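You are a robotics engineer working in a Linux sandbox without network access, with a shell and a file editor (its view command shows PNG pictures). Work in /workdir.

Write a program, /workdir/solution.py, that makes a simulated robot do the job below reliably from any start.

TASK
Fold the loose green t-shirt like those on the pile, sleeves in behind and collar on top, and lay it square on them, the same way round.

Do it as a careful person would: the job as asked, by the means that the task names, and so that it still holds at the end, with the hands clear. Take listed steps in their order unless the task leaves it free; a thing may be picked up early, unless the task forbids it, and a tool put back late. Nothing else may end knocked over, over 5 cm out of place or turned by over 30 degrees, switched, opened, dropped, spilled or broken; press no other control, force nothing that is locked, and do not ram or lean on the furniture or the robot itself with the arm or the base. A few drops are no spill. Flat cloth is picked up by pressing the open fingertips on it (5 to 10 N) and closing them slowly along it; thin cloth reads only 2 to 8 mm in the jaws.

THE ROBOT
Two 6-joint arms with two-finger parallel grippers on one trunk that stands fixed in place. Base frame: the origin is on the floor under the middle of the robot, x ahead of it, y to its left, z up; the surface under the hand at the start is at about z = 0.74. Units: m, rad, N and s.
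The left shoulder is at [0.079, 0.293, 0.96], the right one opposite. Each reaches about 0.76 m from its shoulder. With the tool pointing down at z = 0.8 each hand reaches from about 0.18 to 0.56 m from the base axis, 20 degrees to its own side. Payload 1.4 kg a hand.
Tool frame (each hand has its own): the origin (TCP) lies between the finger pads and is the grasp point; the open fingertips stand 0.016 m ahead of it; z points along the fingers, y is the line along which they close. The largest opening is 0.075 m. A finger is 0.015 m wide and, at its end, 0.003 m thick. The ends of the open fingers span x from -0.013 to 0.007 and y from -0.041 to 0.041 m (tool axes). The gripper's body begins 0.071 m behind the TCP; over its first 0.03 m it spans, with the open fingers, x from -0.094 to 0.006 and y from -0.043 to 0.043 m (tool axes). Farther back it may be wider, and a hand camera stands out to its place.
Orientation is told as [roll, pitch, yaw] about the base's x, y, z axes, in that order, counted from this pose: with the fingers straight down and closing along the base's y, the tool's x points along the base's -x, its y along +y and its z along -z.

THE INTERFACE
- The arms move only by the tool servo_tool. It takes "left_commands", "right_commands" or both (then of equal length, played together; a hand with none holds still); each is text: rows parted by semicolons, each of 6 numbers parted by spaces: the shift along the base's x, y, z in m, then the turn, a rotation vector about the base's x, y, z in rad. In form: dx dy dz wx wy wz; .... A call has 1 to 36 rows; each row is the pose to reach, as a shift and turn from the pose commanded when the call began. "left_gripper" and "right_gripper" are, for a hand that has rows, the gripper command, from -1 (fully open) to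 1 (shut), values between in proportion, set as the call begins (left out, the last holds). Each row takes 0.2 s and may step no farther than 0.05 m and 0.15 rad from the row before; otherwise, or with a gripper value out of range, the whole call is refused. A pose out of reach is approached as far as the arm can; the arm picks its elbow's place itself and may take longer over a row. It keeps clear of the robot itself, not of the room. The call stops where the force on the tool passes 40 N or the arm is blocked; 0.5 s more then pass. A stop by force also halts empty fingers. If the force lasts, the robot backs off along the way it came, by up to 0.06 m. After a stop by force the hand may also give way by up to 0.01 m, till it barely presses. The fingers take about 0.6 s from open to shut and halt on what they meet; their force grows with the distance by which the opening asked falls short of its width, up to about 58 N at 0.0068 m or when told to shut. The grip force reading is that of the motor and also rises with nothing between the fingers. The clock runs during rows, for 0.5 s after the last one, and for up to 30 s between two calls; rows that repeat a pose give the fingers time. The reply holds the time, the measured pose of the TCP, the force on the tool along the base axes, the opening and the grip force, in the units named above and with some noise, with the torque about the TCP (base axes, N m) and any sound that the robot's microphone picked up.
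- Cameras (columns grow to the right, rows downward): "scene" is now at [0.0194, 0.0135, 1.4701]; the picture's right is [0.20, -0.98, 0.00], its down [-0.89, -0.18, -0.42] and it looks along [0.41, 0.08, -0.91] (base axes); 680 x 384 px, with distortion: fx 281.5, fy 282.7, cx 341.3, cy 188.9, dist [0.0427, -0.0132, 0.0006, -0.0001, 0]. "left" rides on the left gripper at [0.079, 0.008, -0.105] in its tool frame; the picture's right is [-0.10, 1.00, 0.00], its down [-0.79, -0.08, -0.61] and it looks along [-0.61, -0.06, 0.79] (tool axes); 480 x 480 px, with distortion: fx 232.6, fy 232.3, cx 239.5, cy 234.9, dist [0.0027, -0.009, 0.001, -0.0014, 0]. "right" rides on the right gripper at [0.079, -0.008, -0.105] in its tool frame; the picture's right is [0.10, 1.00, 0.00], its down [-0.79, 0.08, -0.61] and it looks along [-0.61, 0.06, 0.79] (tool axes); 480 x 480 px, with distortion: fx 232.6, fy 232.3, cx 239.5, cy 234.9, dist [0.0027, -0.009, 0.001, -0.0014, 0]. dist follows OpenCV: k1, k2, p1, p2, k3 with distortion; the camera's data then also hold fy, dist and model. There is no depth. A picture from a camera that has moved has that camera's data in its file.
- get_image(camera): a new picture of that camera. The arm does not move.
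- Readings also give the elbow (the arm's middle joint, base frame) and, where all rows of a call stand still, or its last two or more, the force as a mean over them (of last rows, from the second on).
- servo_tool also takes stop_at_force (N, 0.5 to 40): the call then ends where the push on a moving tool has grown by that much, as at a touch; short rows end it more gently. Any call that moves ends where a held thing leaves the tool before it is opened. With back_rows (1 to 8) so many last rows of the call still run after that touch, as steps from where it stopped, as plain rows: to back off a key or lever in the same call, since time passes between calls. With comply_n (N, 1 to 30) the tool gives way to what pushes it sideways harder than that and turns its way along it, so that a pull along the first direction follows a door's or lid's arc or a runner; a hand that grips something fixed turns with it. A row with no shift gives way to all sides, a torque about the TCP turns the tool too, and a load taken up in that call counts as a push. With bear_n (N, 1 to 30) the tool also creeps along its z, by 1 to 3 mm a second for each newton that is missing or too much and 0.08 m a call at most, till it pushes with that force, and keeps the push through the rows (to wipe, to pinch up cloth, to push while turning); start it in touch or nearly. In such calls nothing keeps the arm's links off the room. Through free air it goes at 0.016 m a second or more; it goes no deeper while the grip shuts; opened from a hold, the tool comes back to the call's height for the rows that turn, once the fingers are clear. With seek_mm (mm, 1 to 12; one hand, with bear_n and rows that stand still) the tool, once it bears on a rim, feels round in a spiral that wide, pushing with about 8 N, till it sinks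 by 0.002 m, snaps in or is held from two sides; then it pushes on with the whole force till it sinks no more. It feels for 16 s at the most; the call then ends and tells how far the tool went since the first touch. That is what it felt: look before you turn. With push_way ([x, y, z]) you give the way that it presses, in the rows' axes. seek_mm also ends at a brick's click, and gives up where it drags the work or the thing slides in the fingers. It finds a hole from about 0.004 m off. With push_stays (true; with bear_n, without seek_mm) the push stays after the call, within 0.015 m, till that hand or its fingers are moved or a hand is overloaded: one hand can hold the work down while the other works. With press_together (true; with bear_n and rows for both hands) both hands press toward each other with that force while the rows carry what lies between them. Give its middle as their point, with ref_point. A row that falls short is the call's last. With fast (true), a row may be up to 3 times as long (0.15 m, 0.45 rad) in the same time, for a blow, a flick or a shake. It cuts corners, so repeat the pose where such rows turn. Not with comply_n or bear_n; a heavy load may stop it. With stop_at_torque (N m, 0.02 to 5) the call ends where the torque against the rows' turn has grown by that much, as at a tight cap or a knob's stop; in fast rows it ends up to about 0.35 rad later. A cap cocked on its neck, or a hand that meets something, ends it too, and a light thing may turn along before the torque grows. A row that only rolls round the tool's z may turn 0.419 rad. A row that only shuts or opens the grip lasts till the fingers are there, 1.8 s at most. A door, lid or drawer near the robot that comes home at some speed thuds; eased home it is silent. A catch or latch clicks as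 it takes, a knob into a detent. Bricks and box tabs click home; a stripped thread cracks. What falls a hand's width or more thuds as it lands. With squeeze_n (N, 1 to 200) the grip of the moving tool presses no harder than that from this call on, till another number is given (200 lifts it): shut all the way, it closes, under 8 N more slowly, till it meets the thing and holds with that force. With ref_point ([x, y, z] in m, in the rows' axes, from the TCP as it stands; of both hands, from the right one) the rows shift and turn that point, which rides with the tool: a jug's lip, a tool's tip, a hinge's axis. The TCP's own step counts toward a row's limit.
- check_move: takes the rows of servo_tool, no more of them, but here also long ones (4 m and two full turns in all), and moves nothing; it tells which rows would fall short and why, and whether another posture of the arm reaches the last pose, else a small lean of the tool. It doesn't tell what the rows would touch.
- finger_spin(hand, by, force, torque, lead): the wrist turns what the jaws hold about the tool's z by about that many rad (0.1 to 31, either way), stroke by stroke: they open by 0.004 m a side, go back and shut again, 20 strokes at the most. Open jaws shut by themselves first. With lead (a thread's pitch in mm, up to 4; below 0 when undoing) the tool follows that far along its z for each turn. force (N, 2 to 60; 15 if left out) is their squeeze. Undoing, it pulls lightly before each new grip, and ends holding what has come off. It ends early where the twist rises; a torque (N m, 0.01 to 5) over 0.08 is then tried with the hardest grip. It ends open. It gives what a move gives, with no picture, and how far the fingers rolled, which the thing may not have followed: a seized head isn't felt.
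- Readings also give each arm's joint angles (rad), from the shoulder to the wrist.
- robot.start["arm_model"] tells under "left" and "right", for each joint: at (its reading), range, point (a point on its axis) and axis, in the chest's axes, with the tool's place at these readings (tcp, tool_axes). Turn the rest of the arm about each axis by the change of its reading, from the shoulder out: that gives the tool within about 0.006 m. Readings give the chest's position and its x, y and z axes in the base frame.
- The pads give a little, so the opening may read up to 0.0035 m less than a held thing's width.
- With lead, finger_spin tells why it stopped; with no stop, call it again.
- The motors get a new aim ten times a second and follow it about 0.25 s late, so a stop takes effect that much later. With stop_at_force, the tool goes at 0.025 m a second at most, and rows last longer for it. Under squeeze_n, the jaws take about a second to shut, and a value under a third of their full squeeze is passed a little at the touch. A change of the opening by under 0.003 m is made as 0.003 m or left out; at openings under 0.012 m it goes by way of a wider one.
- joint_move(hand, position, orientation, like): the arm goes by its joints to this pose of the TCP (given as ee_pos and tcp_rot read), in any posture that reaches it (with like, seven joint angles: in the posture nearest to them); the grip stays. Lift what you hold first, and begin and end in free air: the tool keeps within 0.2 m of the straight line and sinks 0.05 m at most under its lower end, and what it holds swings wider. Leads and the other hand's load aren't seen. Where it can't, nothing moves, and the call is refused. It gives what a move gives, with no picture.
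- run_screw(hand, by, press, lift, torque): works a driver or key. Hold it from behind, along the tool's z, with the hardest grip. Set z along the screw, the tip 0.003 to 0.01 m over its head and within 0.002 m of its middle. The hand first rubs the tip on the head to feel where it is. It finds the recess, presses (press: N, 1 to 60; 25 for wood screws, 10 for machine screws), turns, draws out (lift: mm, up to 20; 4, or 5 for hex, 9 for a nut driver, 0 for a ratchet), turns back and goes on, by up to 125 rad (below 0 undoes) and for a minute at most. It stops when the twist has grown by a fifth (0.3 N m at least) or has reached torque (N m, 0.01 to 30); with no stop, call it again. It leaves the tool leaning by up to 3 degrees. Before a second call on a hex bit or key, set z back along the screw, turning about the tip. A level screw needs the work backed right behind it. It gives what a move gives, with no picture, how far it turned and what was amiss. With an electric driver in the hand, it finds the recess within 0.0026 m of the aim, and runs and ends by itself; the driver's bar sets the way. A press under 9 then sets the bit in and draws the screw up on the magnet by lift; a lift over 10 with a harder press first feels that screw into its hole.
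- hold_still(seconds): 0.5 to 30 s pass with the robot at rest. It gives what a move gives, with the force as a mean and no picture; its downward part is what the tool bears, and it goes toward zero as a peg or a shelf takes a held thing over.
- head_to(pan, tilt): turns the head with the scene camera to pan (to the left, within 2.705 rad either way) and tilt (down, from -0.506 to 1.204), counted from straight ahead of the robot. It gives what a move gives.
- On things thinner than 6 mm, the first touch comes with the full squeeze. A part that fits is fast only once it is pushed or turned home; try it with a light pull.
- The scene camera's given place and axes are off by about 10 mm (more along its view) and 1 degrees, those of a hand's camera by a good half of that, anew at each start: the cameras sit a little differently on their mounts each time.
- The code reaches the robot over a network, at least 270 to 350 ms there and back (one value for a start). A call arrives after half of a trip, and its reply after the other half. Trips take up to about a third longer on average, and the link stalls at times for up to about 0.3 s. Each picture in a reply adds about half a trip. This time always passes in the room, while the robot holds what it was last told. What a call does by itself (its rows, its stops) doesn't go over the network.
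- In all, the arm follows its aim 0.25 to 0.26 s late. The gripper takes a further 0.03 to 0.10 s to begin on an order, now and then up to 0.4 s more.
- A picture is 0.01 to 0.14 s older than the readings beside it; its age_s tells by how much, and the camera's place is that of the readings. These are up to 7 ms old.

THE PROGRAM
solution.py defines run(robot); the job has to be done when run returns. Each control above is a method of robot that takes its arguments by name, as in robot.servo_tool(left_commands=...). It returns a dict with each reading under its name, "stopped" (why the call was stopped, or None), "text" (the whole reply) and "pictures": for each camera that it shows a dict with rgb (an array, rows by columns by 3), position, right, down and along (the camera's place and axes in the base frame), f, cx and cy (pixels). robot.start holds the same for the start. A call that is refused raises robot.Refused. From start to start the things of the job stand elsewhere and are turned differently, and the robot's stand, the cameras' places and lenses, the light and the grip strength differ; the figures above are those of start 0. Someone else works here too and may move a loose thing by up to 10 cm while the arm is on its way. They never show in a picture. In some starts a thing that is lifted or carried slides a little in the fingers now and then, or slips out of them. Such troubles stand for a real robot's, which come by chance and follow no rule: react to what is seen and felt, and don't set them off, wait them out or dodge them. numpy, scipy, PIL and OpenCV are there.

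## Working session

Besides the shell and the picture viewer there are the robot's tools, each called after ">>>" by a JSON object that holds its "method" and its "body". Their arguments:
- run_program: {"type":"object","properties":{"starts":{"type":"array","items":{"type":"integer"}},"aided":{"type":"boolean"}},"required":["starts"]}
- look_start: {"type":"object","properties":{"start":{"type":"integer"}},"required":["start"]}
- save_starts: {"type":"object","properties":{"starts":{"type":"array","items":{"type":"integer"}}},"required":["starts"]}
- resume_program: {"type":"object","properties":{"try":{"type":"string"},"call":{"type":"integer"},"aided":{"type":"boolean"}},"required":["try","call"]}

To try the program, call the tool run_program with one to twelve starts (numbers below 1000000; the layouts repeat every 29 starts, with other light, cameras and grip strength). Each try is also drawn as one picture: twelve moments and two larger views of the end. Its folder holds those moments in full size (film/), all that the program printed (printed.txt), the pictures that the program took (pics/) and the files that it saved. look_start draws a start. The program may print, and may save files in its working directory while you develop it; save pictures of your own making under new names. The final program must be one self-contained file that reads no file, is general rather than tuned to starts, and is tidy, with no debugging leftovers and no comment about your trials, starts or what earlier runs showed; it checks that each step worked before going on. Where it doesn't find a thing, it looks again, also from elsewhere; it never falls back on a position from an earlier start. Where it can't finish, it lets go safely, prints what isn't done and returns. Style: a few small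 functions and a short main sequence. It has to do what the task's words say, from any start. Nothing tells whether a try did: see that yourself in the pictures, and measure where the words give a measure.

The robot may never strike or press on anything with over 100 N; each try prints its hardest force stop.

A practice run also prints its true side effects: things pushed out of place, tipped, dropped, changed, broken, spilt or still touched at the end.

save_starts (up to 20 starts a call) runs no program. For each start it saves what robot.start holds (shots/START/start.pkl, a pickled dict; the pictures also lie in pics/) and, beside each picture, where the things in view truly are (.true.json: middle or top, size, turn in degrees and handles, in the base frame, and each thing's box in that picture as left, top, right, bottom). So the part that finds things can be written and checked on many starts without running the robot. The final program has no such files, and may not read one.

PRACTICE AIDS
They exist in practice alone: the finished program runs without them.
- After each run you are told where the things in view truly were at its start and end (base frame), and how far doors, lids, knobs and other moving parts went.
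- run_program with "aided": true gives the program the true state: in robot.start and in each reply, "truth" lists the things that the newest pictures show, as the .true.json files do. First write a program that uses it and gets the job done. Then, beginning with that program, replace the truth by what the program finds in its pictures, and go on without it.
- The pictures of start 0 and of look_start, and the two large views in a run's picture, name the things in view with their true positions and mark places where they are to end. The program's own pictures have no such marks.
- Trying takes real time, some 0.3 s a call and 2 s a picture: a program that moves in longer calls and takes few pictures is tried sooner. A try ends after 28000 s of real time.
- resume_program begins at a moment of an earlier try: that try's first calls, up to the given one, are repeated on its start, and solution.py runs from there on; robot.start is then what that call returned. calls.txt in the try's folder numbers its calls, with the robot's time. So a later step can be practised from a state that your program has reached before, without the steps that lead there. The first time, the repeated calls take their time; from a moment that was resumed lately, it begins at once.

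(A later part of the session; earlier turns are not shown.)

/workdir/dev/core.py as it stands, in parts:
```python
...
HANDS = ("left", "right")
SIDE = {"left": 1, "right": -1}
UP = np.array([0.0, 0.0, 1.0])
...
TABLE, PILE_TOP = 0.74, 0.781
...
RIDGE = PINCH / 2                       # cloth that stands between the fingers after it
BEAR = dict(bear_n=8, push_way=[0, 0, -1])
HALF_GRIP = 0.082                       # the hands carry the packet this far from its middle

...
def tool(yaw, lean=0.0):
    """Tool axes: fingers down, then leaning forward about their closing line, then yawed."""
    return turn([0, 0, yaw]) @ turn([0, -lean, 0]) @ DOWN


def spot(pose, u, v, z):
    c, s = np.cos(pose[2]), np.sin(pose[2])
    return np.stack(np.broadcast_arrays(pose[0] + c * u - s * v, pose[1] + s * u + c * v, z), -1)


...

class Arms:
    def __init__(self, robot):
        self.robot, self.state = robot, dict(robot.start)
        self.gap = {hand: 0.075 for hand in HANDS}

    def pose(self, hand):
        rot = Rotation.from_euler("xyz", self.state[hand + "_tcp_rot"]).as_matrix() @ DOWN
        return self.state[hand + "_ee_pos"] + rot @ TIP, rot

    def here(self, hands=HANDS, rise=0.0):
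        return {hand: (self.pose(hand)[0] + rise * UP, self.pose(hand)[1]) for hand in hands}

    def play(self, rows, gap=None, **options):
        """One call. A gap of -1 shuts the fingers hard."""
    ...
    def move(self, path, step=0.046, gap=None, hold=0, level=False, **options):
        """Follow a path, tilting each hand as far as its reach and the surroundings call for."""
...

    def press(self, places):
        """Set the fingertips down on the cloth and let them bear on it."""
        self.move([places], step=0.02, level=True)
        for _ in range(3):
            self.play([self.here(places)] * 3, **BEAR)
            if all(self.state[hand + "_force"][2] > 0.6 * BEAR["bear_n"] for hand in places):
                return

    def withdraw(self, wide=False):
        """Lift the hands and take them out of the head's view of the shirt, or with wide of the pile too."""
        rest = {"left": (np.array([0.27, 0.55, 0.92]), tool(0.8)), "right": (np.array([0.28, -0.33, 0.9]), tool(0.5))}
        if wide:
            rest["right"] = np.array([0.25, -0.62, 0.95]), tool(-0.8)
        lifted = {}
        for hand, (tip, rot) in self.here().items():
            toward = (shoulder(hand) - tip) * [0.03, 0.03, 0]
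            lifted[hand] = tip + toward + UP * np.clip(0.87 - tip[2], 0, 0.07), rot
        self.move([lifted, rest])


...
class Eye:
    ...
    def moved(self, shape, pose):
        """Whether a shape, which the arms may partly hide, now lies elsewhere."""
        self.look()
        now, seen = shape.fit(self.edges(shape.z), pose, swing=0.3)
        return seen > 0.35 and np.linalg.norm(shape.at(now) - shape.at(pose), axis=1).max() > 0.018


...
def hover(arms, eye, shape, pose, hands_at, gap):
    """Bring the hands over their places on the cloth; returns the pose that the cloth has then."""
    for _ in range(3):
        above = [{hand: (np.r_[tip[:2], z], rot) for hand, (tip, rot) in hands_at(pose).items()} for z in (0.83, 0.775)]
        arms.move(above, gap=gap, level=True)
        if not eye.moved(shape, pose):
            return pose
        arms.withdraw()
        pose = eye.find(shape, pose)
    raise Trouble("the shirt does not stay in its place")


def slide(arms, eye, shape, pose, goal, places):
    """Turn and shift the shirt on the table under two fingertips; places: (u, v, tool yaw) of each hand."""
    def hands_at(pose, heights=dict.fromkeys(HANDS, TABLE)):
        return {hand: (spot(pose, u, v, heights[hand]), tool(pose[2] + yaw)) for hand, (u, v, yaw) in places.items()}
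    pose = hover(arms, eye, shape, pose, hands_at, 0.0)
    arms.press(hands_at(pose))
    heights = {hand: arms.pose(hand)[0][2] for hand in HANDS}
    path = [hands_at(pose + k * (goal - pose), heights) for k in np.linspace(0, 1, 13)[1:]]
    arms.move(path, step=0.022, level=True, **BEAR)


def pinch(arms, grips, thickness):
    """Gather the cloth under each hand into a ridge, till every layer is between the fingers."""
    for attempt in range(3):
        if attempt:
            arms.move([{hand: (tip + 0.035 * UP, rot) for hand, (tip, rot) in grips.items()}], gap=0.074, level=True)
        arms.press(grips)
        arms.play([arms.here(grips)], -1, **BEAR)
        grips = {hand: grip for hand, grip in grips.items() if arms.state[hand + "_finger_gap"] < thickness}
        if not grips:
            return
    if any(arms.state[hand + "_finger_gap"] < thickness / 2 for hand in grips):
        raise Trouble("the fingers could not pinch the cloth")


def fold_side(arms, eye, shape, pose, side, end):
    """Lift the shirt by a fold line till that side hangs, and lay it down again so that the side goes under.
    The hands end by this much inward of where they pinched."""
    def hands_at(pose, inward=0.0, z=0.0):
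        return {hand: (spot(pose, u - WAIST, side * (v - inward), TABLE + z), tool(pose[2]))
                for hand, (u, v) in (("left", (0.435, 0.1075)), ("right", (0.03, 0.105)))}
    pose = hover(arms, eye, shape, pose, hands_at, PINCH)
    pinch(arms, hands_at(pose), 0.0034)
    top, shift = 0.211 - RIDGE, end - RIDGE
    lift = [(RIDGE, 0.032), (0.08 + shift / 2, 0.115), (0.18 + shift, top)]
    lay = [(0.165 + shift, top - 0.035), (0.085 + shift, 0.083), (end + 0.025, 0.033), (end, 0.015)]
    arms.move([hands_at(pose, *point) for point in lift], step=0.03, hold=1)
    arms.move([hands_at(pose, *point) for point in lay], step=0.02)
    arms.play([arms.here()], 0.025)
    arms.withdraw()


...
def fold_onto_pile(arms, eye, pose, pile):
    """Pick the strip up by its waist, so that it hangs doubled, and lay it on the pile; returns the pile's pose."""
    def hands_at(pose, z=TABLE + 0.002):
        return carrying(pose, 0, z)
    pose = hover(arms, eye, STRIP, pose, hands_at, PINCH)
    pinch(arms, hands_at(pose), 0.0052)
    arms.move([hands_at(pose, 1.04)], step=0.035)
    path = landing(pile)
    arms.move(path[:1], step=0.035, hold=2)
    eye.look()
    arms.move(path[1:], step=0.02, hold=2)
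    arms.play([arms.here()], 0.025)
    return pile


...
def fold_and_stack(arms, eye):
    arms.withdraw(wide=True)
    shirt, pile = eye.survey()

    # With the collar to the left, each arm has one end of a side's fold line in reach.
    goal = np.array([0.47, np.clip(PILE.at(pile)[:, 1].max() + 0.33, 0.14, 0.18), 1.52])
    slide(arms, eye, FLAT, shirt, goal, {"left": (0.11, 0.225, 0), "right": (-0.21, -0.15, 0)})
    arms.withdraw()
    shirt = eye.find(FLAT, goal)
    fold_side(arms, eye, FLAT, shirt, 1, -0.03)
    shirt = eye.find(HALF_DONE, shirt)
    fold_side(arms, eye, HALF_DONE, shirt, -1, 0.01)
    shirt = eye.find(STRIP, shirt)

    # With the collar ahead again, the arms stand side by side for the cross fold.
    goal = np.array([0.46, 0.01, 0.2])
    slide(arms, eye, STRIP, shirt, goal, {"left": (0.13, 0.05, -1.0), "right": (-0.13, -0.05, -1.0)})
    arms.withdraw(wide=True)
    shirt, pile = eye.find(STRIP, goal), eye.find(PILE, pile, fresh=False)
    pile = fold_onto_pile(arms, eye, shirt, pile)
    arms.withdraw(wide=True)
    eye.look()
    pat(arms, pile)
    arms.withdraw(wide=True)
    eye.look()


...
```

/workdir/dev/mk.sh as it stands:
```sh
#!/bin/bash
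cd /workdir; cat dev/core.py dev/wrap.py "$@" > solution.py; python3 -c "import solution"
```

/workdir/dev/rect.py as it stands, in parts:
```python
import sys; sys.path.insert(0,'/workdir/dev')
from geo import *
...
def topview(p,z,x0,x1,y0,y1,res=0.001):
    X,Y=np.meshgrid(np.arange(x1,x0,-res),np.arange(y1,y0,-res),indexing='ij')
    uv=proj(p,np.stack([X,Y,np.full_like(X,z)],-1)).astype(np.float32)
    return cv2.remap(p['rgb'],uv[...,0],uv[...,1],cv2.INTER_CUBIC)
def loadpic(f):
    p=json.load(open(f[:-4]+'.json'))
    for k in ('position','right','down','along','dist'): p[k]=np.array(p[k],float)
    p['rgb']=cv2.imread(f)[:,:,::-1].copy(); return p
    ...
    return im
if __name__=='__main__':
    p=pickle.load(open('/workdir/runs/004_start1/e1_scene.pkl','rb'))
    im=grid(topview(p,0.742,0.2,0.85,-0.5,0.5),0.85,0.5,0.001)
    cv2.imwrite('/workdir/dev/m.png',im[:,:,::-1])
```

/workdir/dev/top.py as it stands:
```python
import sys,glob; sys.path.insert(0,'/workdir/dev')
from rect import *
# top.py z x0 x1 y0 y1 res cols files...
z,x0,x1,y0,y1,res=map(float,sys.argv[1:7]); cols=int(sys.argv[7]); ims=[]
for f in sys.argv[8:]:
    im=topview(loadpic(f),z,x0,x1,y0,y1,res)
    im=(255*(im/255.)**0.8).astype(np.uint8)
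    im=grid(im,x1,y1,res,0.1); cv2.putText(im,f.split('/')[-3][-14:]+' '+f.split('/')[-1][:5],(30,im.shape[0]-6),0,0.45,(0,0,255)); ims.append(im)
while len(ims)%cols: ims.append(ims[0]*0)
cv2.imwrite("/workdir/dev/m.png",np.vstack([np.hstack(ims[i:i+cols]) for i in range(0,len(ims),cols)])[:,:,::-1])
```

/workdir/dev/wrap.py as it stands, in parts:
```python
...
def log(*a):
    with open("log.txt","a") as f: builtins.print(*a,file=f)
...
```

View /workdir/runs/018_start19/film.png

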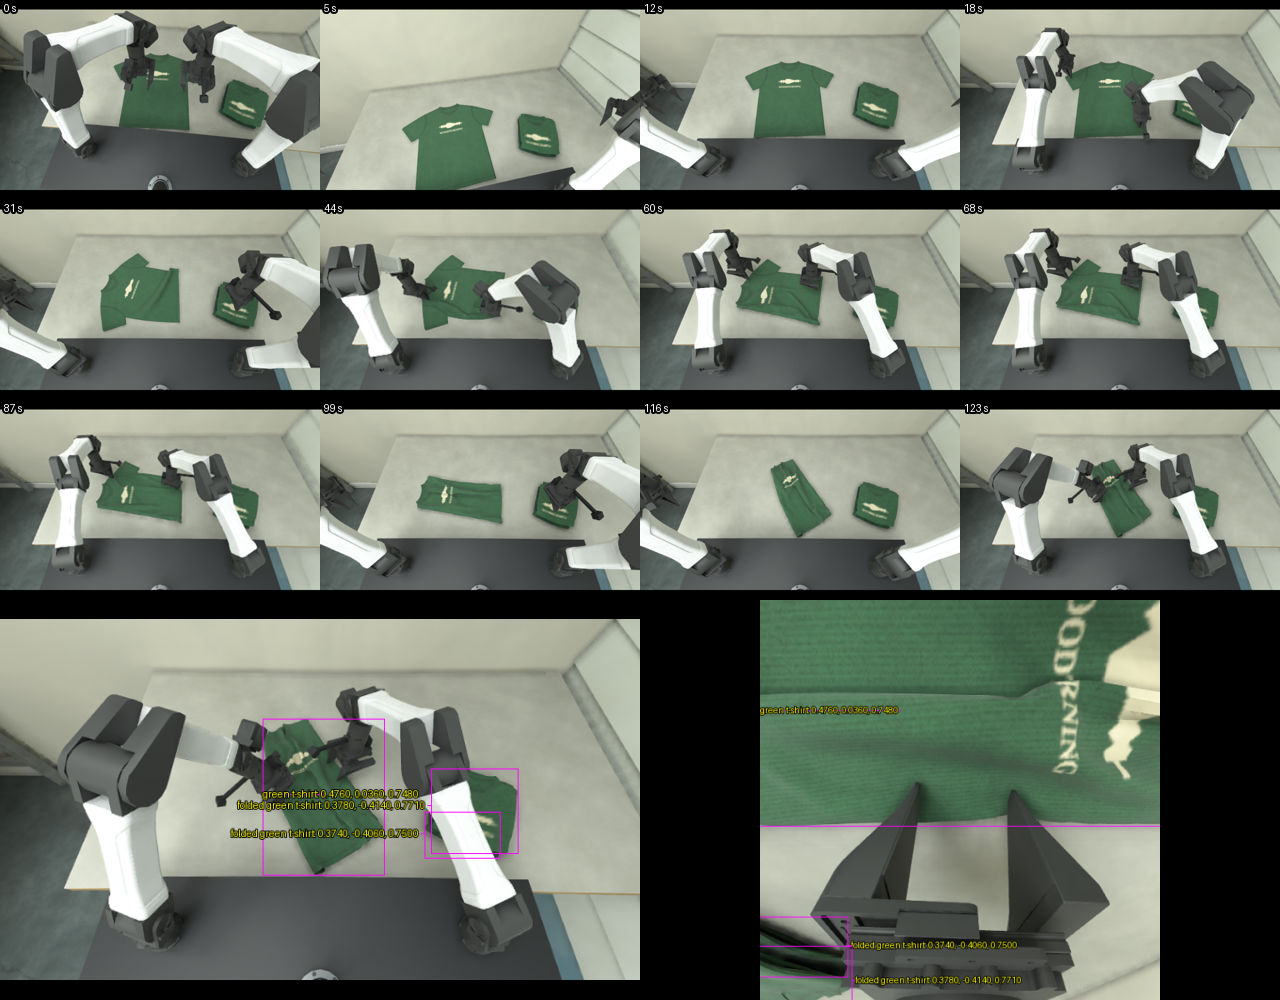

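```bash
cd /workdir; python3 - <<'E'
s=open('dev/core.py').read()
old=s[s.index('    def press(self'):s.index('    def withdraw(self')]
new='''    def press(self, places, force):
        """Set the fingertips down on the cloth and let them bear on it."""
        self.move([{hand: (tip + 0.012 * UP, rot) for hand, (tip, rot) in places.items()}], step=0.02, level=True)
        for rows in (6, 2, 2):
            self.play([self.here(places)] * rows, **bearing(force))
            if all(self.state[hand + "_force"][2] > 0.6 * force for hand in places):
                return

'''
s=s.replace(old,new)
s=s.replace("BEAR = dict(bear_n=8, push_way=[0, 0, -1])\n","")
s=s.replace('''class Arms:''','''def bearing(force):
    return dict(bear_n=force, push_way=[0, 0, -1])


class Arms:''')
s=s.replace("arms.press(grips)","arms.press(grips, 8)").replace("-1, **BEAR)","-1, **bearing(8))")
old=s[s.index('def slide('):s.index('def pinch(')]
new='''V = dict(force=6, spread=0.015, step=0.025, level=False, a={"left": (0.11, 0.215, 0), "right": (-0.2, -0.14, 0)},
         b={"left": (0.17, -0.07, -1.0), "right": (-0.19, 0.07, -1.0)}, stop=False)


def slide(arms, eye, shape, pose, goal, places):
    """Turn and shift the shirt on the table under two fingertips, which draw apart to keep it taut.
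    places: (u, v, tool yaw) of each hand."""
    apart = np.subtract(places["left"], places["right"])[:2]
    apart /= np.linalg.norm(apart)

    def hands_at(pose, spread=0.0, heights=dict.fromkeys(HANDS, shape.z - 0.003)):
        return {hand: (spot(pose, *((u, v) + SIDE[hand] * spread * apart), heights[hand]), tool(pose[2] + yaw))
                for hand, (u, v, yaw) in places.items()}
    pose = hover(arms, eye, shape, pose, hands_at, 0.0)
    arms.press(hands_at(pose), V["force"])
    heights = {hand: arms.pose(hand)[0][2] for hand in HANDS}
    path = [hands_at(pose + k * (goal - pose), V["spread"] * np.sqrt(k), heights) for k in np.linspace(0, 1, 13)[1:]]
    arms.move(path, step=V["step"], level=V["level"], **bearing(V["force"]))


'''
s=s.replace(old,new)
s=s.replace('''{"left": (0.11, 0.225, 0), "right": (-0.21, -0.15, 0)})''','V["a"])')
s=s.replace('''{"left": (0.13, 0.05, -1.0), "right": (-0.13, -0.05, -1.0)})''','V["b"])')
s=s.replace("goal = np.array([0.46, 0.01, 0.2])","goal = np.array([0.45, 0.02, 0.45])")
s=s.replace("    pile = fold_onto_pile(","    if V['stop']: return\n    pile = fold_onto_pile(")
s=s.replace("hands_at(pose), 0.0052)","hands_at(pose), 0.0034)")
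s=s.replace("def hands_at(pose, z=TABLE + 0.002):","def hands_at(pose, z=TABLE + 0.005):")
s=s.replace(".max() > 0.018",".max() > 0.03")
s=s.replace("gap=gap, level=True)\n        if not eye.moved","gap=gap, level=gap > 0)\n        if not eye.moved")
s=s.replace('''def press(self, places, force):''','''def press(self, places, force):''').replace("step=0.02, level=True)\n        for rows","step=0.02,\n                  level=min(self.gap[hand] for hand in places) > 0)\n        for rows")
open('dev/core.py','w').write(s)
E
cat > dev/var.py <<'E'
def variant(n):
    k={2:0,5:0,0:0, 19:1,12:1,7:1, 1:2,3:2,4:2, 6:3,8:3,9:3}[n]
    V["stop"]=True
    if k==1: V.update(force=8,spread=0.025,b={"left": (0.15, -0.07, -1.0), "right": (-0.15, 0.07, -1.0)})
    if k==2: V.update(a={"left": (0.17, 0.15, 0), "right": (-0.2, -0.14, 0)},b={"left": (0.17, 0, -1.0), "right": (-0.19, 0, -1.0)})
    if k==3: V.update(force=5,spread=0.008,step=0.03,b={"left": (0.12, -0.075, -1.0), "right": (-0.13, 0.075, -1.0)})
    log(V)
E
python3 dev/ks.py 0 2 5 7 14 19; dev/mk.sh dev/var.py
```

```text
0 t 119 calls 38 cpu 1.1 ['34:fold_onto_pile:l c7 -5']
2 t 119 calls 39 cpu 1.0 []
5 t 120 calls 39 cpu 1.3 []
7 t 119 calls 39 cpu 1.1 []
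14 t 125 calls 39 cpu 1.5 ['33:fold_onto_pile:l c17 -18']
19 t 121 calls 38 cpu 1.3 []
```

>>> {"method": "run_program", "body": {"starts": [2,5,0,19,12,7,1,3,4,6,8,9], "aided": true}}

```text
start 2: the program ran to its end; ended at 119 s after 52 calls; force stops 0; side effects: none; picture: runs/019_start2/film.png
truly, at the start (base frame, m): green t-shirt middle [0.479, 0.176, 0.742], its own corners (two of the hem, then the upper outer ends) [[0.191, 0.311, 0.742], [0.255, -0.049, 0.743], [0.652, -0.072, 0.743], [0.556, 0.469, 0.743]], the middle of its top edge [0.7, 0.216, 0.742], 100% lying open; folded green t-shirt middle [0.428, -0.303, 0.771], turned -77.0 degrees; folded green t-shirt middle [0.421, -0.299, 0.75], turned -79.0 degrees
truly, at the end (base frame, m): green t-shirt middle [0.469, 0.024, 0.747], its own corners (two of the hem, then the upper outer ends) [[0.212, -0.05, 0.742], [0.309, -0.171, 0.742], [0.559, 0.123, 0.743], [0.559, 0.165, 0.741]], the middle of its top edge [0.67, 0.102, 0.742], 58% lying open; folded green t-shirt middle [0.428, -0.303, 0.771], turned -77.0 degrees; folded green t-shirt middle [0.421, -0.299, 0.75], turned -79.0 degrees

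start 5: the program ran to its end; ended at 106 s after 44 calls; force stops 0; side effects: none; picture: runs/019_start5/film.png
truly, at the start (base frame, m): green t-shirt middle [0.555, 0.172, 0.742], its own corners (two of the hem, then the upper outer ends) [[0.329, 0.395, 0.742], [0.269, 0.036, 0.743], [0.634, -0.119, 0.743], [0.726, 0.422, 0.743]], the middle of its top edge [0.776, 0.135, 0.742], 100% lying open; folded green t-shirt middle [0.416, -0.337, 0.771], turned -77.0 degrees; folded green t-shirt middle [0.409, -0.333, 0.75], turned -80.0 degrees
truly, at the end (base frame, m): green t-shirt middle [0.484, 0.04, 0.747], its own corners (two of the hem, then the upper outer ends) [[0.228, -0.034, 0.742], [0.299, -0.119, 0.742], [0.602, 0.125, 0.741], [0.57, 0.16, 0.741]], the middle of its top edge [0.682, 0.121, 0.742], 58% lying open; folded green t-shirt middle [0.416, -0.337, 0.771], turned -77.0 degrees; folded green t-shirt middle [0.409, -0.333, 0.75], turned -80.0 degrees

start 0: the program ran to its end; ended at 133 s after 64 calls; force stops 0; side effects: none; picture: runs/019_start0/film.png
truly, at the start (base frame, m): green t-shirt middle [0.451, 0.04, 0.742], its own corners (two of the hem, then the upper outer ends) [[0.183, 0.209, 0.742], [0.201, -0.155, 0.743], [0.591, -0.227, 0.743], [0.564, 0.321, 0.743]], the middle of its top edge [0.675, 0.052, 0.742], 100% lying open; folded green t-shirt middle [0.274, -0.411, 0.771], turned -86.0 degrees; folded green t-shirt middle [0.268, -0.406, 0.75], turned -88.0 degrees
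truly, at the end (base frame, m): green t-shirt middle [0.473, 0.037, 0.747], its own corners (two of the hem, then the upper outer ends) [[0.205, -0.032, 0.742], [0.294, -0.096, 0.742], [0.606, 0.125, 0.741], [0.564, 0.068, 0.741]], the middle of its top edge [0.657, 0.142, 0.742], 52% lying open; folded green t-shirt middle [0.274, -0.411, 0.771], turned -86.0 degrees; folded green t-shirt middle [0.268, -0.406, 0.75], turned -88.0 degrees
The shirt is not folded on the pile: the shirt does not lie as it should.

start 19: the program ran to its end; ended at 41 s after 25 calls; force stops 0; side effects: none; picture: runs/019_start19/film.png
truly, at the start (base frame, m): green t-shirt middle [0.456, 0.066, 0.742], its own corners (two of the hem, then the upper outer ends) [[0.189, 0.238, 0.742], [0.204, -0.127, 0.743], [0.594, -0.203, 0.743], [0.571, 0.346, 0.743]], the middle of its top edge [0.68, 0.075, 0.742], 100% lying open; folded green t-shirt middle [0.378, -0.414, 0.771], turned -111.0 degrees; folded green t-shirt middle [0.374, -0.406, 0.75], turned -114.0 degrees
truly, at the end (base frame, m): green t-shirt middle [0.483, 0.128, 0.744], its own corners (two of the hem, then the upper outer ends) [[0.298, -0.094, 0.742], [0.649, -0.13, 0.742], [0.741, 0.151, 0.741], [0.227, 0.293, 0.742]], the middle of its top edge [0.514, 0.331, 0.742], 92% lying open; folded green t-shirt middle [0.378, -0.414, 0.771], turned -111.0 degrees; folded green t-shirt middle [0.374, -0.406, 0.75], turned -114.0 degrees
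The shirt is not folded on the pile: the shirt does not lie as it should.

start 12: the program ran to its end; ended at 42 s after 25 calls; force stops 0; side effects: none; picture: runs/019_start12/film.png
truly, at the start (base frame, m): green t-shirt middle [0.519, 0.158, 0.742], its own corners (two of the hem, then the upper outer ends) [[0.236, 0.302, 0.742], [0.288, -0.059, 0.743], [0.684, -0.095, 0.743], [0.605, 0.448, 0.743]], the middle of its top edge [0.741, 0.19, 0.742], 100% lying open; folded green t-shirt middle [0.464, -0.288, 0.771], turned -107.0 degrees; folded green t-shirt middle [0.46, -0.281, 0.75], turned -109.0 degrees
truly, at the end (base frame, m): green t-shirt middle [0.481, 0.173, 0.743], its own corners (two of the hem, then the upper outer ends) [[0.297, -0.06, 0.742], [0.649, -0.093, 0.742], [0.752, 0.25, 0.742], [0.217, 0.317, 0.743]], the middle of its top edge [0.497, 0.39, 0.742], 97% lying open; folded green t-shirt middle [0.464, -0.288, 0.771], turned -107.0 degrees; folded green t-shirt middle [0.46, -0.281, 0.75], turned -109.0 degrees
The shirt is not folded on the pile: the shirt does not lie as it should.

start 7: the program ran to its end; ended at 42 s after 25 calls; force stops 0; side effects: none; picture: runs/019_start7/film.png
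truly, at the start (base frame, m): green t-shirt middle [0.555, 0.085, 0.742], its own corners (two of the hem, then the upper outer ends) [[0.284, 0.251, 0.742], [0.307, -0.113, 0.743], [0.699, -0.181, 0.743], [0.664, 0.367, 0.743]], the middle of its top edge [0.779, 0.099, 0.742], 100% lying open; folded green t-shirt middle [0.423, -0.335, 0.771], turned -77.0 degrees; folded green t-shirt middle [0.416, -0.331, 0.75], turned -80.0 degrees
truly, at the end (base frame, m): green t-shirt middle [0.486, 0.138, 0.743], its own corners (two of the hem, then the upper outer ends) [[0.297, -0.095, 0.742], [0.65, -0.131, 0.742], [0.759, 0.216, 0.741], [0.223, 0.285, 0.743]], the middle of its top edge [0.504, 0.355, 0.742], 99% lying open; folded green t-shirt middle [0.423, -0.335, 0.771], turned -77.0 degrees; folded green t-shirt middle [0.416, -0.331, 0.75], turned -80.0 degrees
The shirt is not folded on the pile: the shirt does not lie as it should.

start 1: the program ran to its end; ended at 110 s after 48 calls; force stops 0; side effects: none; picture: runs/019_start1/film.png
truly, at the start (base frame, m): green t-shirt middle [0.553, 0.142, 0.742], its own corners (two of the hem, then the upper outer ends) [[0.28, 0.304, 0.742], [0.308, -0.06, 0.743], [0.7, -0.122, 0.743], [0.659, 0.425, 0.743]], the middle of its top edge [0.776, 0.158, 0.742], 100% lying open; folded green t-shirt middle [0.444, -0.317, 0.771], turned -94.0 degrees; folded green t-shirt middle [0.438, -0.311, 0.75], turned -97.0 degrees
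truly, at the end (base frame, m): green t-shirt middle [0.472, 0.032, 0.747], its own corners (two of the hem, then the upper outer ends) [[0.22, -0.04, 0.742], [0.306, -0.168, 0.742], [0.589, 0.121, 0.745], [0.583, 0.073, 0.741]], the middle of its top edge [0.663, 0.136, 0.742], 56% lying open; folded green t-shirt middle [0.444, -0.317, 0.771], turned -94.0 degrees; folded green t-shirt middle [0.438, -0.311, 0.75], turned -97.0 degrees

start 3: the program ran to its end; ended at 100 s after 44 calls; force stops 0; side effects: none; picture: runs/019_start3/film.png
truly, at the start (base frame, m): green t-shirt middle [0.448, 0.156, 0.742], its own corners (two of the hem, then the upper outer ends) [[0.181, 0.327, 0.742], [0.197, -0.037, 0.743], [0.587, -0.112, 0.743], [0.563, 0.436, 0.743]], the middle of its top edge [0.672, 0.166, 0.742], 100% lying open; folded green t-shirt middle [0.418, -0.345, 0.771], turned -89.0 degrees; folded green t-shirt middle [0.412, -0.339, 0.75], turned -91.0 degrees
truly, at the end (base frame, m): green t-shirt middle [0.48, 0.031, 0.747], its own corners (two of the hem, then the upper outer ends) [[0.232, -0.047, 0.742], [0.284, -0.137, 0.741], [0.577, 0.123, 0.745], [0.586, 0.086, 0.741]], the middle of its top edge [0.673, 0.133, 0.742], 55% lying open; folded green t-shirt middle [0.418, -0.345, 0.771], turned -89.0 degrees; folded green t-shirt middle [0.412, -0.339, 0.75], turned -91.0 degrees

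start 4: the program ran to its end; ended at 102 s after 45 calls; force stops 0; side effects: none; picture: runs/019_start4/film.png
truly, at the start (base frame, m): green t-shirt middle [0.513, -0.018, 0.742], its own corners (two of the hem, then the upper outer ends) [[0.248, 0.156, 0.742], [0.259, -0.208, 0.743], [0.648, -0.288, 0.743], [0.631, 0.26, 0.743]], the middle of its top edge [0.737, -0.011, 0.742], 100% lying open; folded green t-shirt middle [0.427, -0.472, 0.771], turned -69.0 degrees; folded green t-shirt middle [0.419, -0.469, 0.75], turned -71.0 degrees
truly, at the end (base frame, m): green t-shirt middle [0.469, 0.03, 0.746], its own corners (two of the hem, then the upper outer ends) [[0.224, -0.056, 0.742], [0.285, -0.15, 0.741], [0.577, 0.122, 0.745], [0.592, 0.07, 0.741]], the middle of its top edge [0.657, 0.137, 0.742], 57% lying open; folded green t-shirt middle [0.427, -0.472, 0.771], turned -69.0 degrees; folded green t-shirt middle [0.419, -0.469, 0.75], turned -71.0 degrees

start 6: the program ran to its end; ended at 137 s after 59 calls; force stops 0; side effects: none; picture: runs/019_start6/film.png
truly, at the start (base frame, m): green t-shirt middle [0.486, 0.037, 0.742], its own corners (two of the hem, then the upper outer ends) [[0.193, 0.158, 0.742], [0.272, -0.198, 0.743], [0.669, -0.203, 0.743], [0.55, 0.332, 0.743]], the middle of its top edge [0.704, 0.086, 0.742], 100% lying open; folded green t-shirt middle [0.365, -0.396, 0.771], turned -60.0 degrees; folded green t-shirt middle [0.357, -0.394, 0.75], turned -63.0 degrees
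truly, at the end (base frame, m): green t-shirt middle [0.462, 0.037, 0.747], its own corners (two of the hem, then the upper outer ends) [[0.215, -0.057, 0.742], [0.28, -0.097, 0.742], [0.573, 0.14, 0.742], [0.55, 0.093, 0.741]], the middle of its top edge [0.643, 0.14, 0.742], 53% lying open; folded green t-shirt middle [0.365, -0.396, 0.771], turned -60.0 degrees; folded green t-shirt middle [0.357, -0.394, 0.75], turned -63.0 degrees

start 8: the program ran to its end; ended at 100 s after 46 calls; force stops 0; side effects: none; picture: runs/019_start8/film.png
truly, at the start (base frame, m): green t-shirt middle [0.469, 0.054, 0.742], its own corners (two of the hem, then the upper outer ends) [[0.215, 0.243, 0.742], [0.204, -0.121, 0.743], [0.588, -0.224, 0.743], [0.604, 0.324, 0.743]], the middle of its top edge [0.693, 0.047, 0.742], 100% lying open; folded green t-shirt middle [0.398, -0.412, 0.771], turned -60.0 degrees; folded green t-shirt middle [0.39, -0.41, 0.75], turned -63.0 degrees
truly, at the end (base frame, m): green t-shirt middle [0.477, 0.036, 0.747], its own corners (two of the hem, then the upper outer ends) [[0.233, -0.058, 0.742], [0.356, -0.171, 0.742], [0.581, 0.124, 0.749], [0.559, 0.119, 0.741]], the middle of its top edge [0.65, 0.157, 0.742], 58% lying open; folded green t-shirt middle [0.398, -0.412, 0.771], turned -60.0 degrees; folded green t-shirt middle [0.39, -0.41, 0.75], turned -63.0 degrees

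start 9: the program ran to its end; ended at 105 s after 45 calls; force stops 0; side effects: none; picture: runs/019_start9/film.png
truly, at the start (base frame, m): green t-shirt middle [0.465, 0.067, 0.742], its own corners (two of the hem, then the upper outer ends) [[0.187, 0.22, 0.742], [0.227, -0.143, 0.743], [0.621, -0.192, 0.743], [0.561, 0.354, 0.743]], the middle of its top edge [0.688, 0.092, 0.742], 100% lying open; folded green t-shirt middle [0.316, -0.299, 0.771], turned -95.0 degrees; folded green t-shirt middle [0.311, -0.293, 0.75], turned -97.0 degrees
truly, at the end (base frame, m): green t-shirt middle [0.476, 0.029, 0.746], its own corners (two of the hem, then the upper outer ends) [[0.236, -0.054, 0.742], [0.312, -0.168, 0.742], [0.563, 0.117, 0.746], [0.575, 0.132, 0.741]], the middle of its top edge [0.67, 0.116, 0.742], 58% lying open; folded green t-shirt middle [0.316, -0.299, 0.771], turned -95.0 degrees; folded green t-shirt middle [0.311, -0.293, 0.75], turned -97.0 degrees
```

```bash
cd /workdir; cat > dev/seq.py <<'E'
"""seq.py run starts... : top views after each step, one row a start"""
import sys,glob,re; sys.path.insert(0,'/workdir/dev')
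from rect import *
run=sys.argv[1]; rows=[]; res=0.0026
def pics(d):
    L=open(d+'/log.txt').read().split('\n'); F=sorted(f for f in glob.glob(d+'/pics/*_scene.png') if not f.endswith('000_scene.png'))
    out=[];k=0;prev=''
    for l in L:
        m=re.match(r'\d+ (\w+) (\S*)',l)
        if not m: continue
        if m[1]=='get_i':
            if k<len(F) and prev.startswith('servo') and 'hover' not in m[2] and 'survey' not in m[2]: out.append(F[k])
            k+=1
        prev=m[1]+m[2]
    return out
if __name__=='__main__':
  for s in sys.argv[2:]:
    sel=pics(f'/workdir/runs/{int(run):03d}_start{s}')[:4]
    ims=[]
    for f in sel:
        im=topview(loadpic(f),0.745,0.16,0.78,-0.22,0.42,res); im=(255*(im/255.)**0.7).astype(np.uint8)
        cv2.putText(im,s+' '+f.split('/')[-1][:3],(5,im.shape[0]-6),0,0.45,(255,0,0)); ims.append(im)
    while len(ims)<4: ims.append(ims[0]*0)
    rows.append(np.hstack(ims))
  if len(rows)>5:
    if len(rows)%2: rows.append(rows[0]*0)
    h=len(rows)//2; rows=[np.hstack([rows[i],rows[i+h]]) for i in range(h)]
  cv2.imwrite('/workdir/dev/m.png',np.vstack(rows)[:,:,::-1])
E
python3 dev/seq.py 19 2 5 0 19 12 7 1 3 4 6 8 9; for s in 2 5 0 19 12 7 1 3 4 6 8 9; do echo $s; grep -E "slide t" runs/019_start$s/log.txt | cut -c1-200; done
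```

```text
2
15 servo slide t=28.6  | l n19 [0.264 0.282 0.738] e[13  0 -3] w[ 0 -3  0] F[0.4, 4.1, 9.8] gap 0.002 | r n19 [ 0.613 -0.067  0.75 ] e[2 0 7] w[ 0 -1 -1] F[-5.5, -1.3, 7.1] gap 0.0023
50 servo slide t=113.3  | l n18 [0.658 0.033 0.738] e[ 9  1 -5] w[ 0 -2  1] F[-2.3, 1.5, 5.9] gap 0.0013 | r n18 [ 0.237 -0.003  0.746] e[ 3 -2  2] w[ 0 -1  1] F[0.6, -2.3, 6.2] gap 0.0013
5
15 servo slide t=28.8  | l n24 [0.258 0.268 0.743] e[ 8 -2 -2] w[-2 -3  0] F[2.4, 1.8, 7.0] gap 0.0018 | r n24 [ 0.608 -0.08   0.749] e[-2 -2  6] w[-1  0 -1] F[-5.5, -2.2, 8.2] gap 0.0012
42 servo slide t=100.7  | l n17 [0.657 0.034 0.746] e[8 2 2] w[ 0 -2  1] F[-5.1, 3.1, 6.3] gap 0.0022 | r n17 [ 0.232 -0.007  0.745] e[-1 -6  3] w[-1  1  1] F[1.9, -3.2, 10.0] gap 0.0014
0
15 servo slide t=27.5  | l n21 [0.263 0.269 0.74 ] e[12 -2 -1] w[-1 -2  0] F[0.3, 0.5, 5.4] gap 0.0019 | r n21 [ 0.613 -0.078  0.735] e[ 3 -1 -8] w[-1  0 -1] F[-2.5, -1.1, 5.4] gap 0.0011
54 servo slide t=118.6  | l n15 [0.653 0.033 0.748] e[4 1 5] w[ 0 -1  1] F[-5.3, 2.8, 7.6] gap 0.0022 | r n15 [0.241 0.    0.743] e[ 7  1 -1] w[ 0 -1  0] F[1.8, -1.1, 7.8] gap 0.0019
19
15 servo slide t=27.3  | l n21 [0.262 0.273 0.742] e[18 -5  2] w[-2 -4  0] F[3.5, 2.2, 11.9] gap 0.0008 | r n21 [ 0.619 -0.083  0.744] e[2 2 1] w[ 0 -1 -1] F[0.2, 0.8, 8.0] gap 0.0022
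12
15 servo slide t=28.3  | l n21 [0.262 0.307 0.741] e[18 -1 -1] w[-1 -4  0] F[3.1, 2.3, 9.1] gap 0.001 | r n21 [ 0.62  -0.05   0.744] e[2 4 1] w[1 0 0] F[0.3, 1.7, 9.2] gap 0.0015
7
15 servo slide t=28.4  | l n21 [0.264 0.274 0.741] e[20 -4 -6] w[-2 -4  0] F[3.0, 0.3, 10.4] gap 0.0018 | r n21 [ 0.62  -0.085  0.743] e[ 2 -1  1] w[ 0  0 -1] F[0.7, 1.0, 8.1] gap 0.0013
1
15 servo slide t=29.1  | l n21 [0.336 0.329 0.742] e[15  0 -2] w[-2 -4  0] F[3.0, 1.2, 10.4] gap 0.0007 | r n21 [ 0.611 -0.077  0.74 ] e[ 3  2 -4] w[ 1 -1  0] F[-5.1, -1.7, 5.6] gap 0.0015
46 servo slide t=104.4  | l n16 [0.619 0.104 0.743] e[2 3 1] w[ 1 -1  1] F[-3.4, 2.7, 6.9] gap 0.0015 | r n16 [ 0.277 -0.062  0.742] e[11  6 -1] w[ 1 -2 -1] F[4.2, 0.2, 8.4] gap 0.0022
3
15 servo slide t=29.3  | l n21 [0.336 0.328 0.74 ] e[15 -1  0] w[-1 -4  0] F[2.8, 0.8, 6.7] gap 0.0017 | r n21 [ 0.607 -0.078  0.744] e[-1  1  0] w[0 0 0] F[-5.7, -0.7, 4.8] gap 0.0022
42 servo slide t=94.9  | l n15 [0.62  0.103 0.741] e[ 3  2 -3] w[ 0 -1  1] F[-6.2, 2.5, 5.3] gap 0.002 | r n15 [ 0.275 -0.065  0.743] e[9 4 0] w[ 1 -2 -1] F[1.7, -1.4, 6.8] gap 0.0022
4
15 servo slide t=28.7  | l n23 [0.334 0.328 0.737] e[13 -1 -5] w[-4 -3  0] F[3.9, -1.1, 9.1] gap 0.0015 | r n23 [ 0.611 -0.081  0.744] e[ 2 -2  2] w[ 0 -1 -1] F[-4.5, -1.3, 5.4] gap 0.0013
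43 servo slide t=96.6  | l n16 [0.621 0.103 0.742] e[4 2 2] w[ 0 -1  1] F[1.1, 1.2, 8.3] gap 0.0019 | r n16 [ 0.275 -0.063  0.743] e[9 6 0] w[ 1 -2  0] F[3.2, -1.0, 6.6] gap 0.0017
6
16 servo slide t=29.6  | l n16 [0.268 0.265 0.741] e[12 -1  0] w[-1 -2  0] F[2.6, 1.0, 6.9] gap 0.0018 | r n16 [ 0.602 -0.078  0.73 ] e[ -3  -6 -12] w[-1  1 -1] F[-5.1, -1.9, 15.9] gap 0.0012
51 servo slide t=123.5  | l n12 [0.6   0.008 0.749] e[1 4 5] w[1 0 1] F[-0.3, 1.8, 7.7] gap 0.0018 | r n12 [0.293 0.035 0.74 ] e[ 1  3 -4] w[1 0 0] F[-0.7, -1.9, 6.3] gap 0.0014
8
16 servo slide t=28.9  | l n19 [0.268 0.263 0.743] e[12 -3 -1] w[-1 -2  0] F[2.5, 1.7, 11.5] gap 0.0019 | r n19 [ 0.608 -0.074  0.744] e[ 2 -1  2] w[ 0 -1 -1] F[1.0, 0.9, 7.5] gap 0.0019
44 servo slide t=95.0  | l n12 [0.605 0.008 0.753] e[6 4 9] w[ 0 -1  1] F[-3.0, 2.7, 8.6] gap 0.0013 | r n12 [0.294 0.028 0.745] e[ 1 -3  1] w[-1  0  1] F[-0.2, -2.9, 4.8] gap 0.0019
9
15 servo slide t=26.7  | l n17 [0.267 0.269 0.739] e[12  0 -3] w[-1 -2  0] F[2.6, 1.9, 5.3] gap 0.001 | r n17 [ 0.607 -0.072  0.751] e[ 2 -2  8] w[ 0 -1  0] F[0.1, 0.6, 9.6] gap 0.0022
43 servo slide t=99.7  | l n12 [0.604 0.006 0.74 ] e[ 5  1 -4] w[ 1 -1  1] F[-4.2, 3.6, 4.4] gap 0.0012 | r n12 [0.293 0.026 0.747] e[ 0 -6  1] w[-1  0  1] F[2.5, -0.2, 7.7] gap 0.0017
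```

View /workdir/dev/m.png

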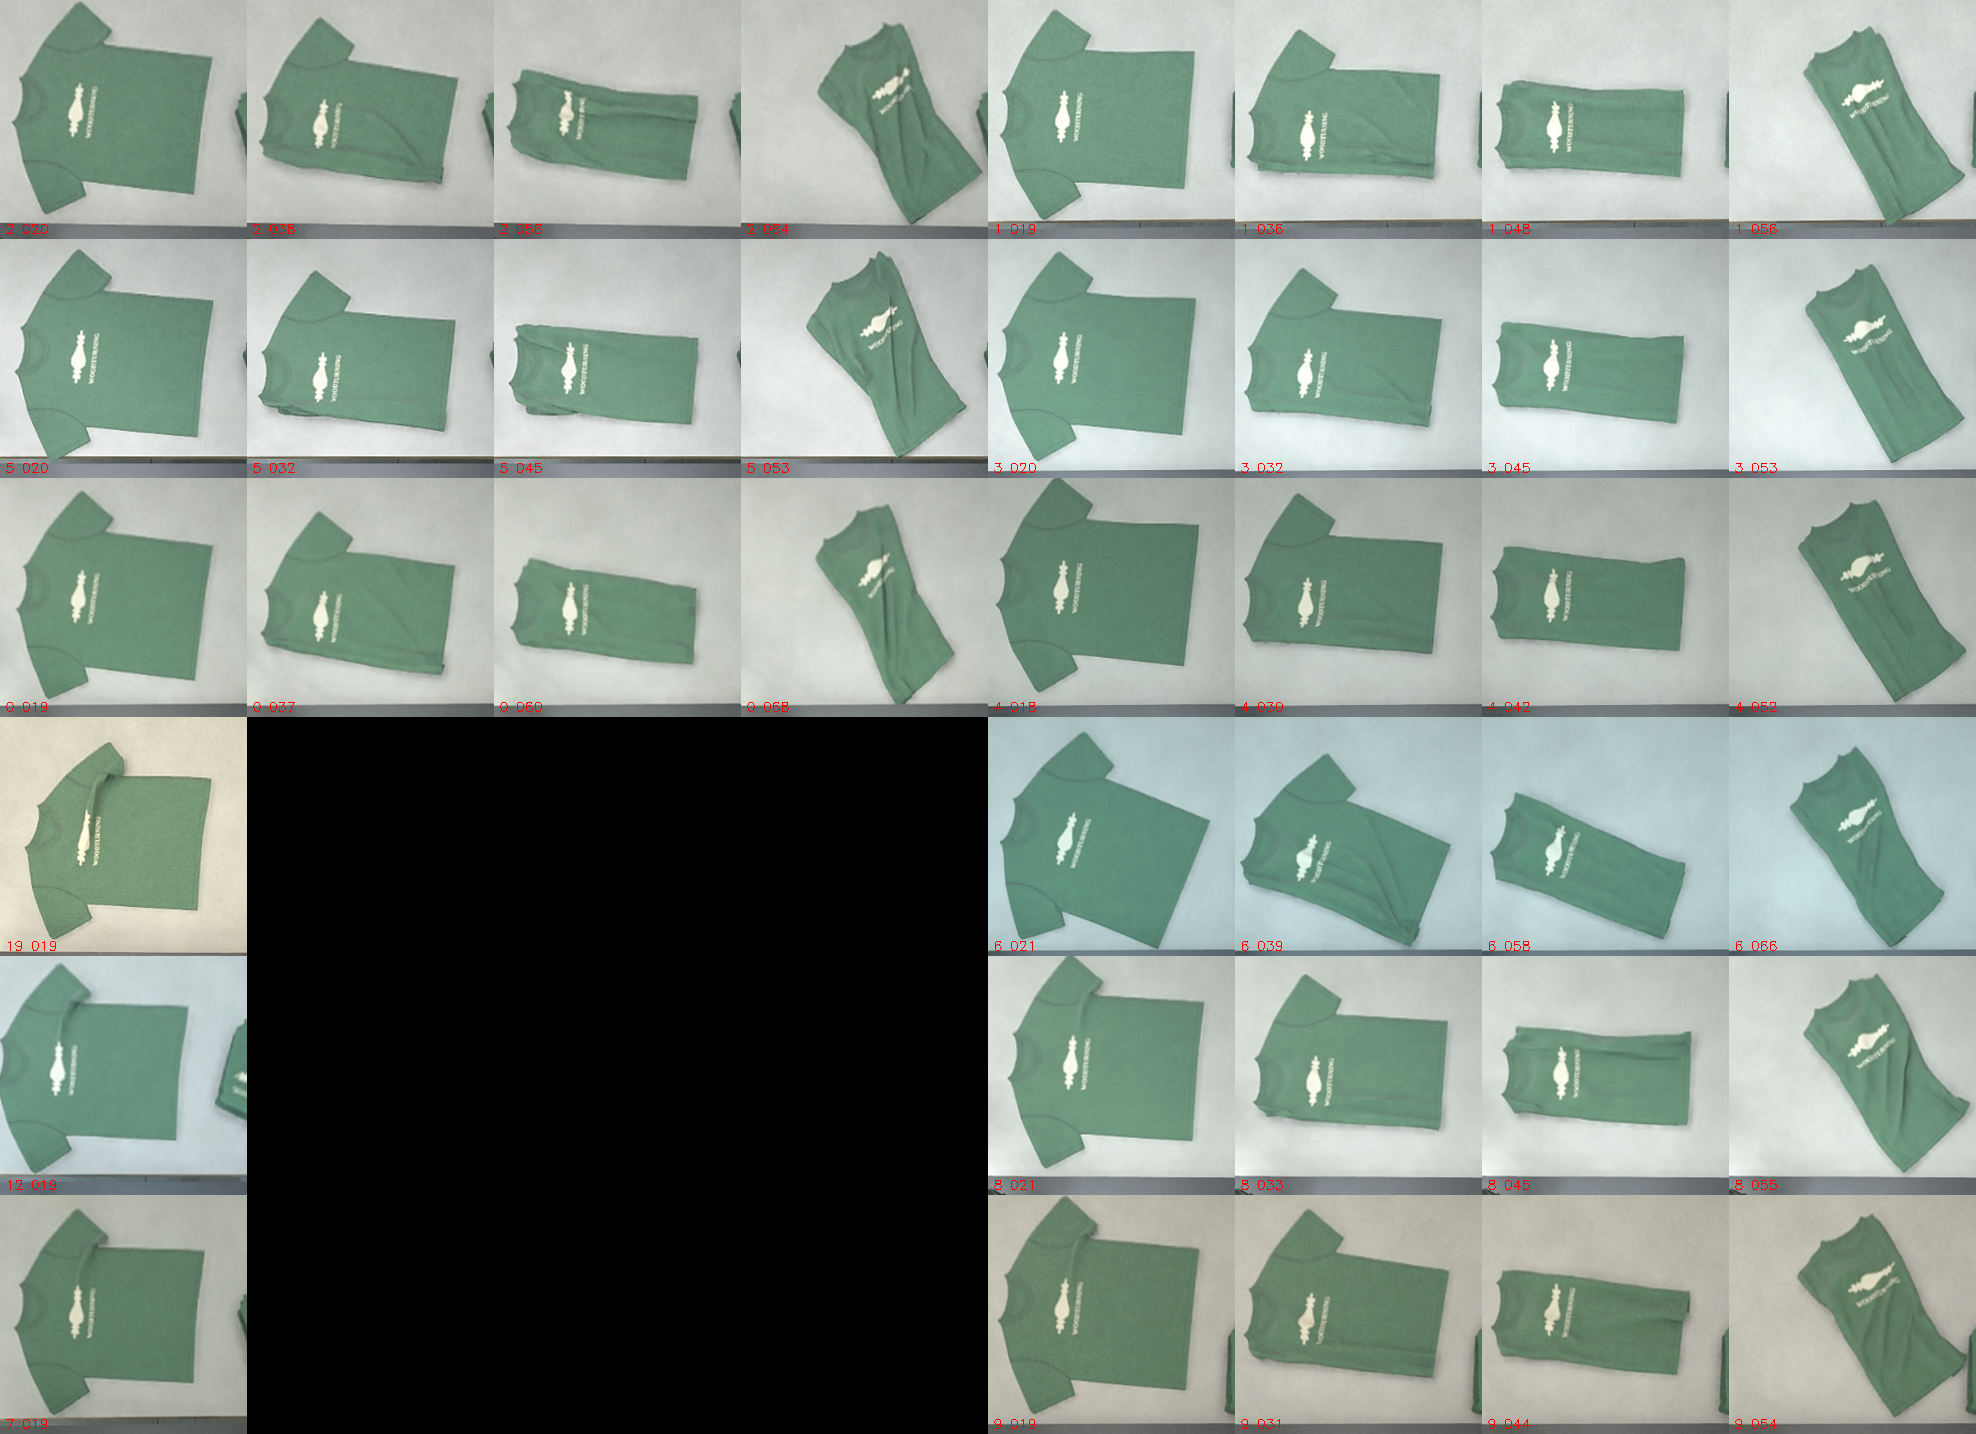

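```bash
cd /workdir; for s in 2 5 0 1 3 4 6 8 9; do echo -n "$s: "; grep -E "pinch t" runs/019_start$s/log.txt | grep " n1 " | sed -E 's/^([0-9]+) .*t=([0-9.]+) /\1 /; s/ n1 [^F]*F\[[^]]*\] gap//g' | tr '\n' ';'; echo; done; python3 dev/top.py 0.79 0.25 0.65 -0.52 -0.12 0.0008 4 runs/018_start7/pics/{051,066,071}_scene.png runs/018_start7/pics/062_scene.png runs/018_start12/pics/{051,066,071,062}_scene.png; ls runs/018_start7/pics | tail -8
```

```text
2: 22  | l 0.0031 | r 0.0043;26  | l 0.0058;36  | l 0.0025 | r 0.0056;40  | l 0.0036;
5: 22  | l 0.0068 | r 0.004;32  | l 0.0062 | r 0.0036;
0: 22  | l 0.0041 | r 0.003;26  | r 0.0041;36  | l 0.007 | r 0.0022;40  | r 0.003;44  | r 0.0033;
1: 22  | l 0.0074 | r 0.003;26  | r 0.0052;36  | l 0.0048 | r 0.0063;
3: 22  | l 0.0038 | r 0.0036;32  | l 0.0034 | r 0.0066;
4: 22  | l 0.0044 | r 0.0044;32  | l 0.0034 | r 0.0065;
6: 23  | l 0.0044 | r 0.0032;27  | r 0.0057;37  | l 0.0044 | r 0.0032;41  | r 0.0039;
8: 23  | l 0.0045 | r 0.0064;33  | l 0.0038 | r 0.0042;
9: 22  | l 0.0036 | r 0.0036;32  | l 0.0046 | r 0.0051;
053_scene.json
053_scene.png
061_scene.json
061_scene.png
066_scene.json
066_scene.png
071_scene.json
071_scene.pngTraceback (most recent call last):
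  File "/workdir/dev/top.py", line 6, in <module>
    im=topview(loadpic(f),z,x0,x1,y0,y1,res)
               ~~~~~~~^^^
  File "/workdir/dev/rect.py", line 12, in loadpic
    p=json.load(open(f[:-4]+'.json'))
                ~~~~^^^^^^^^^^^^^^^^
FileNotFoundError: [Errno 2] No such file or directory: 'runs/018_start7/pics/062_scene.json'
```

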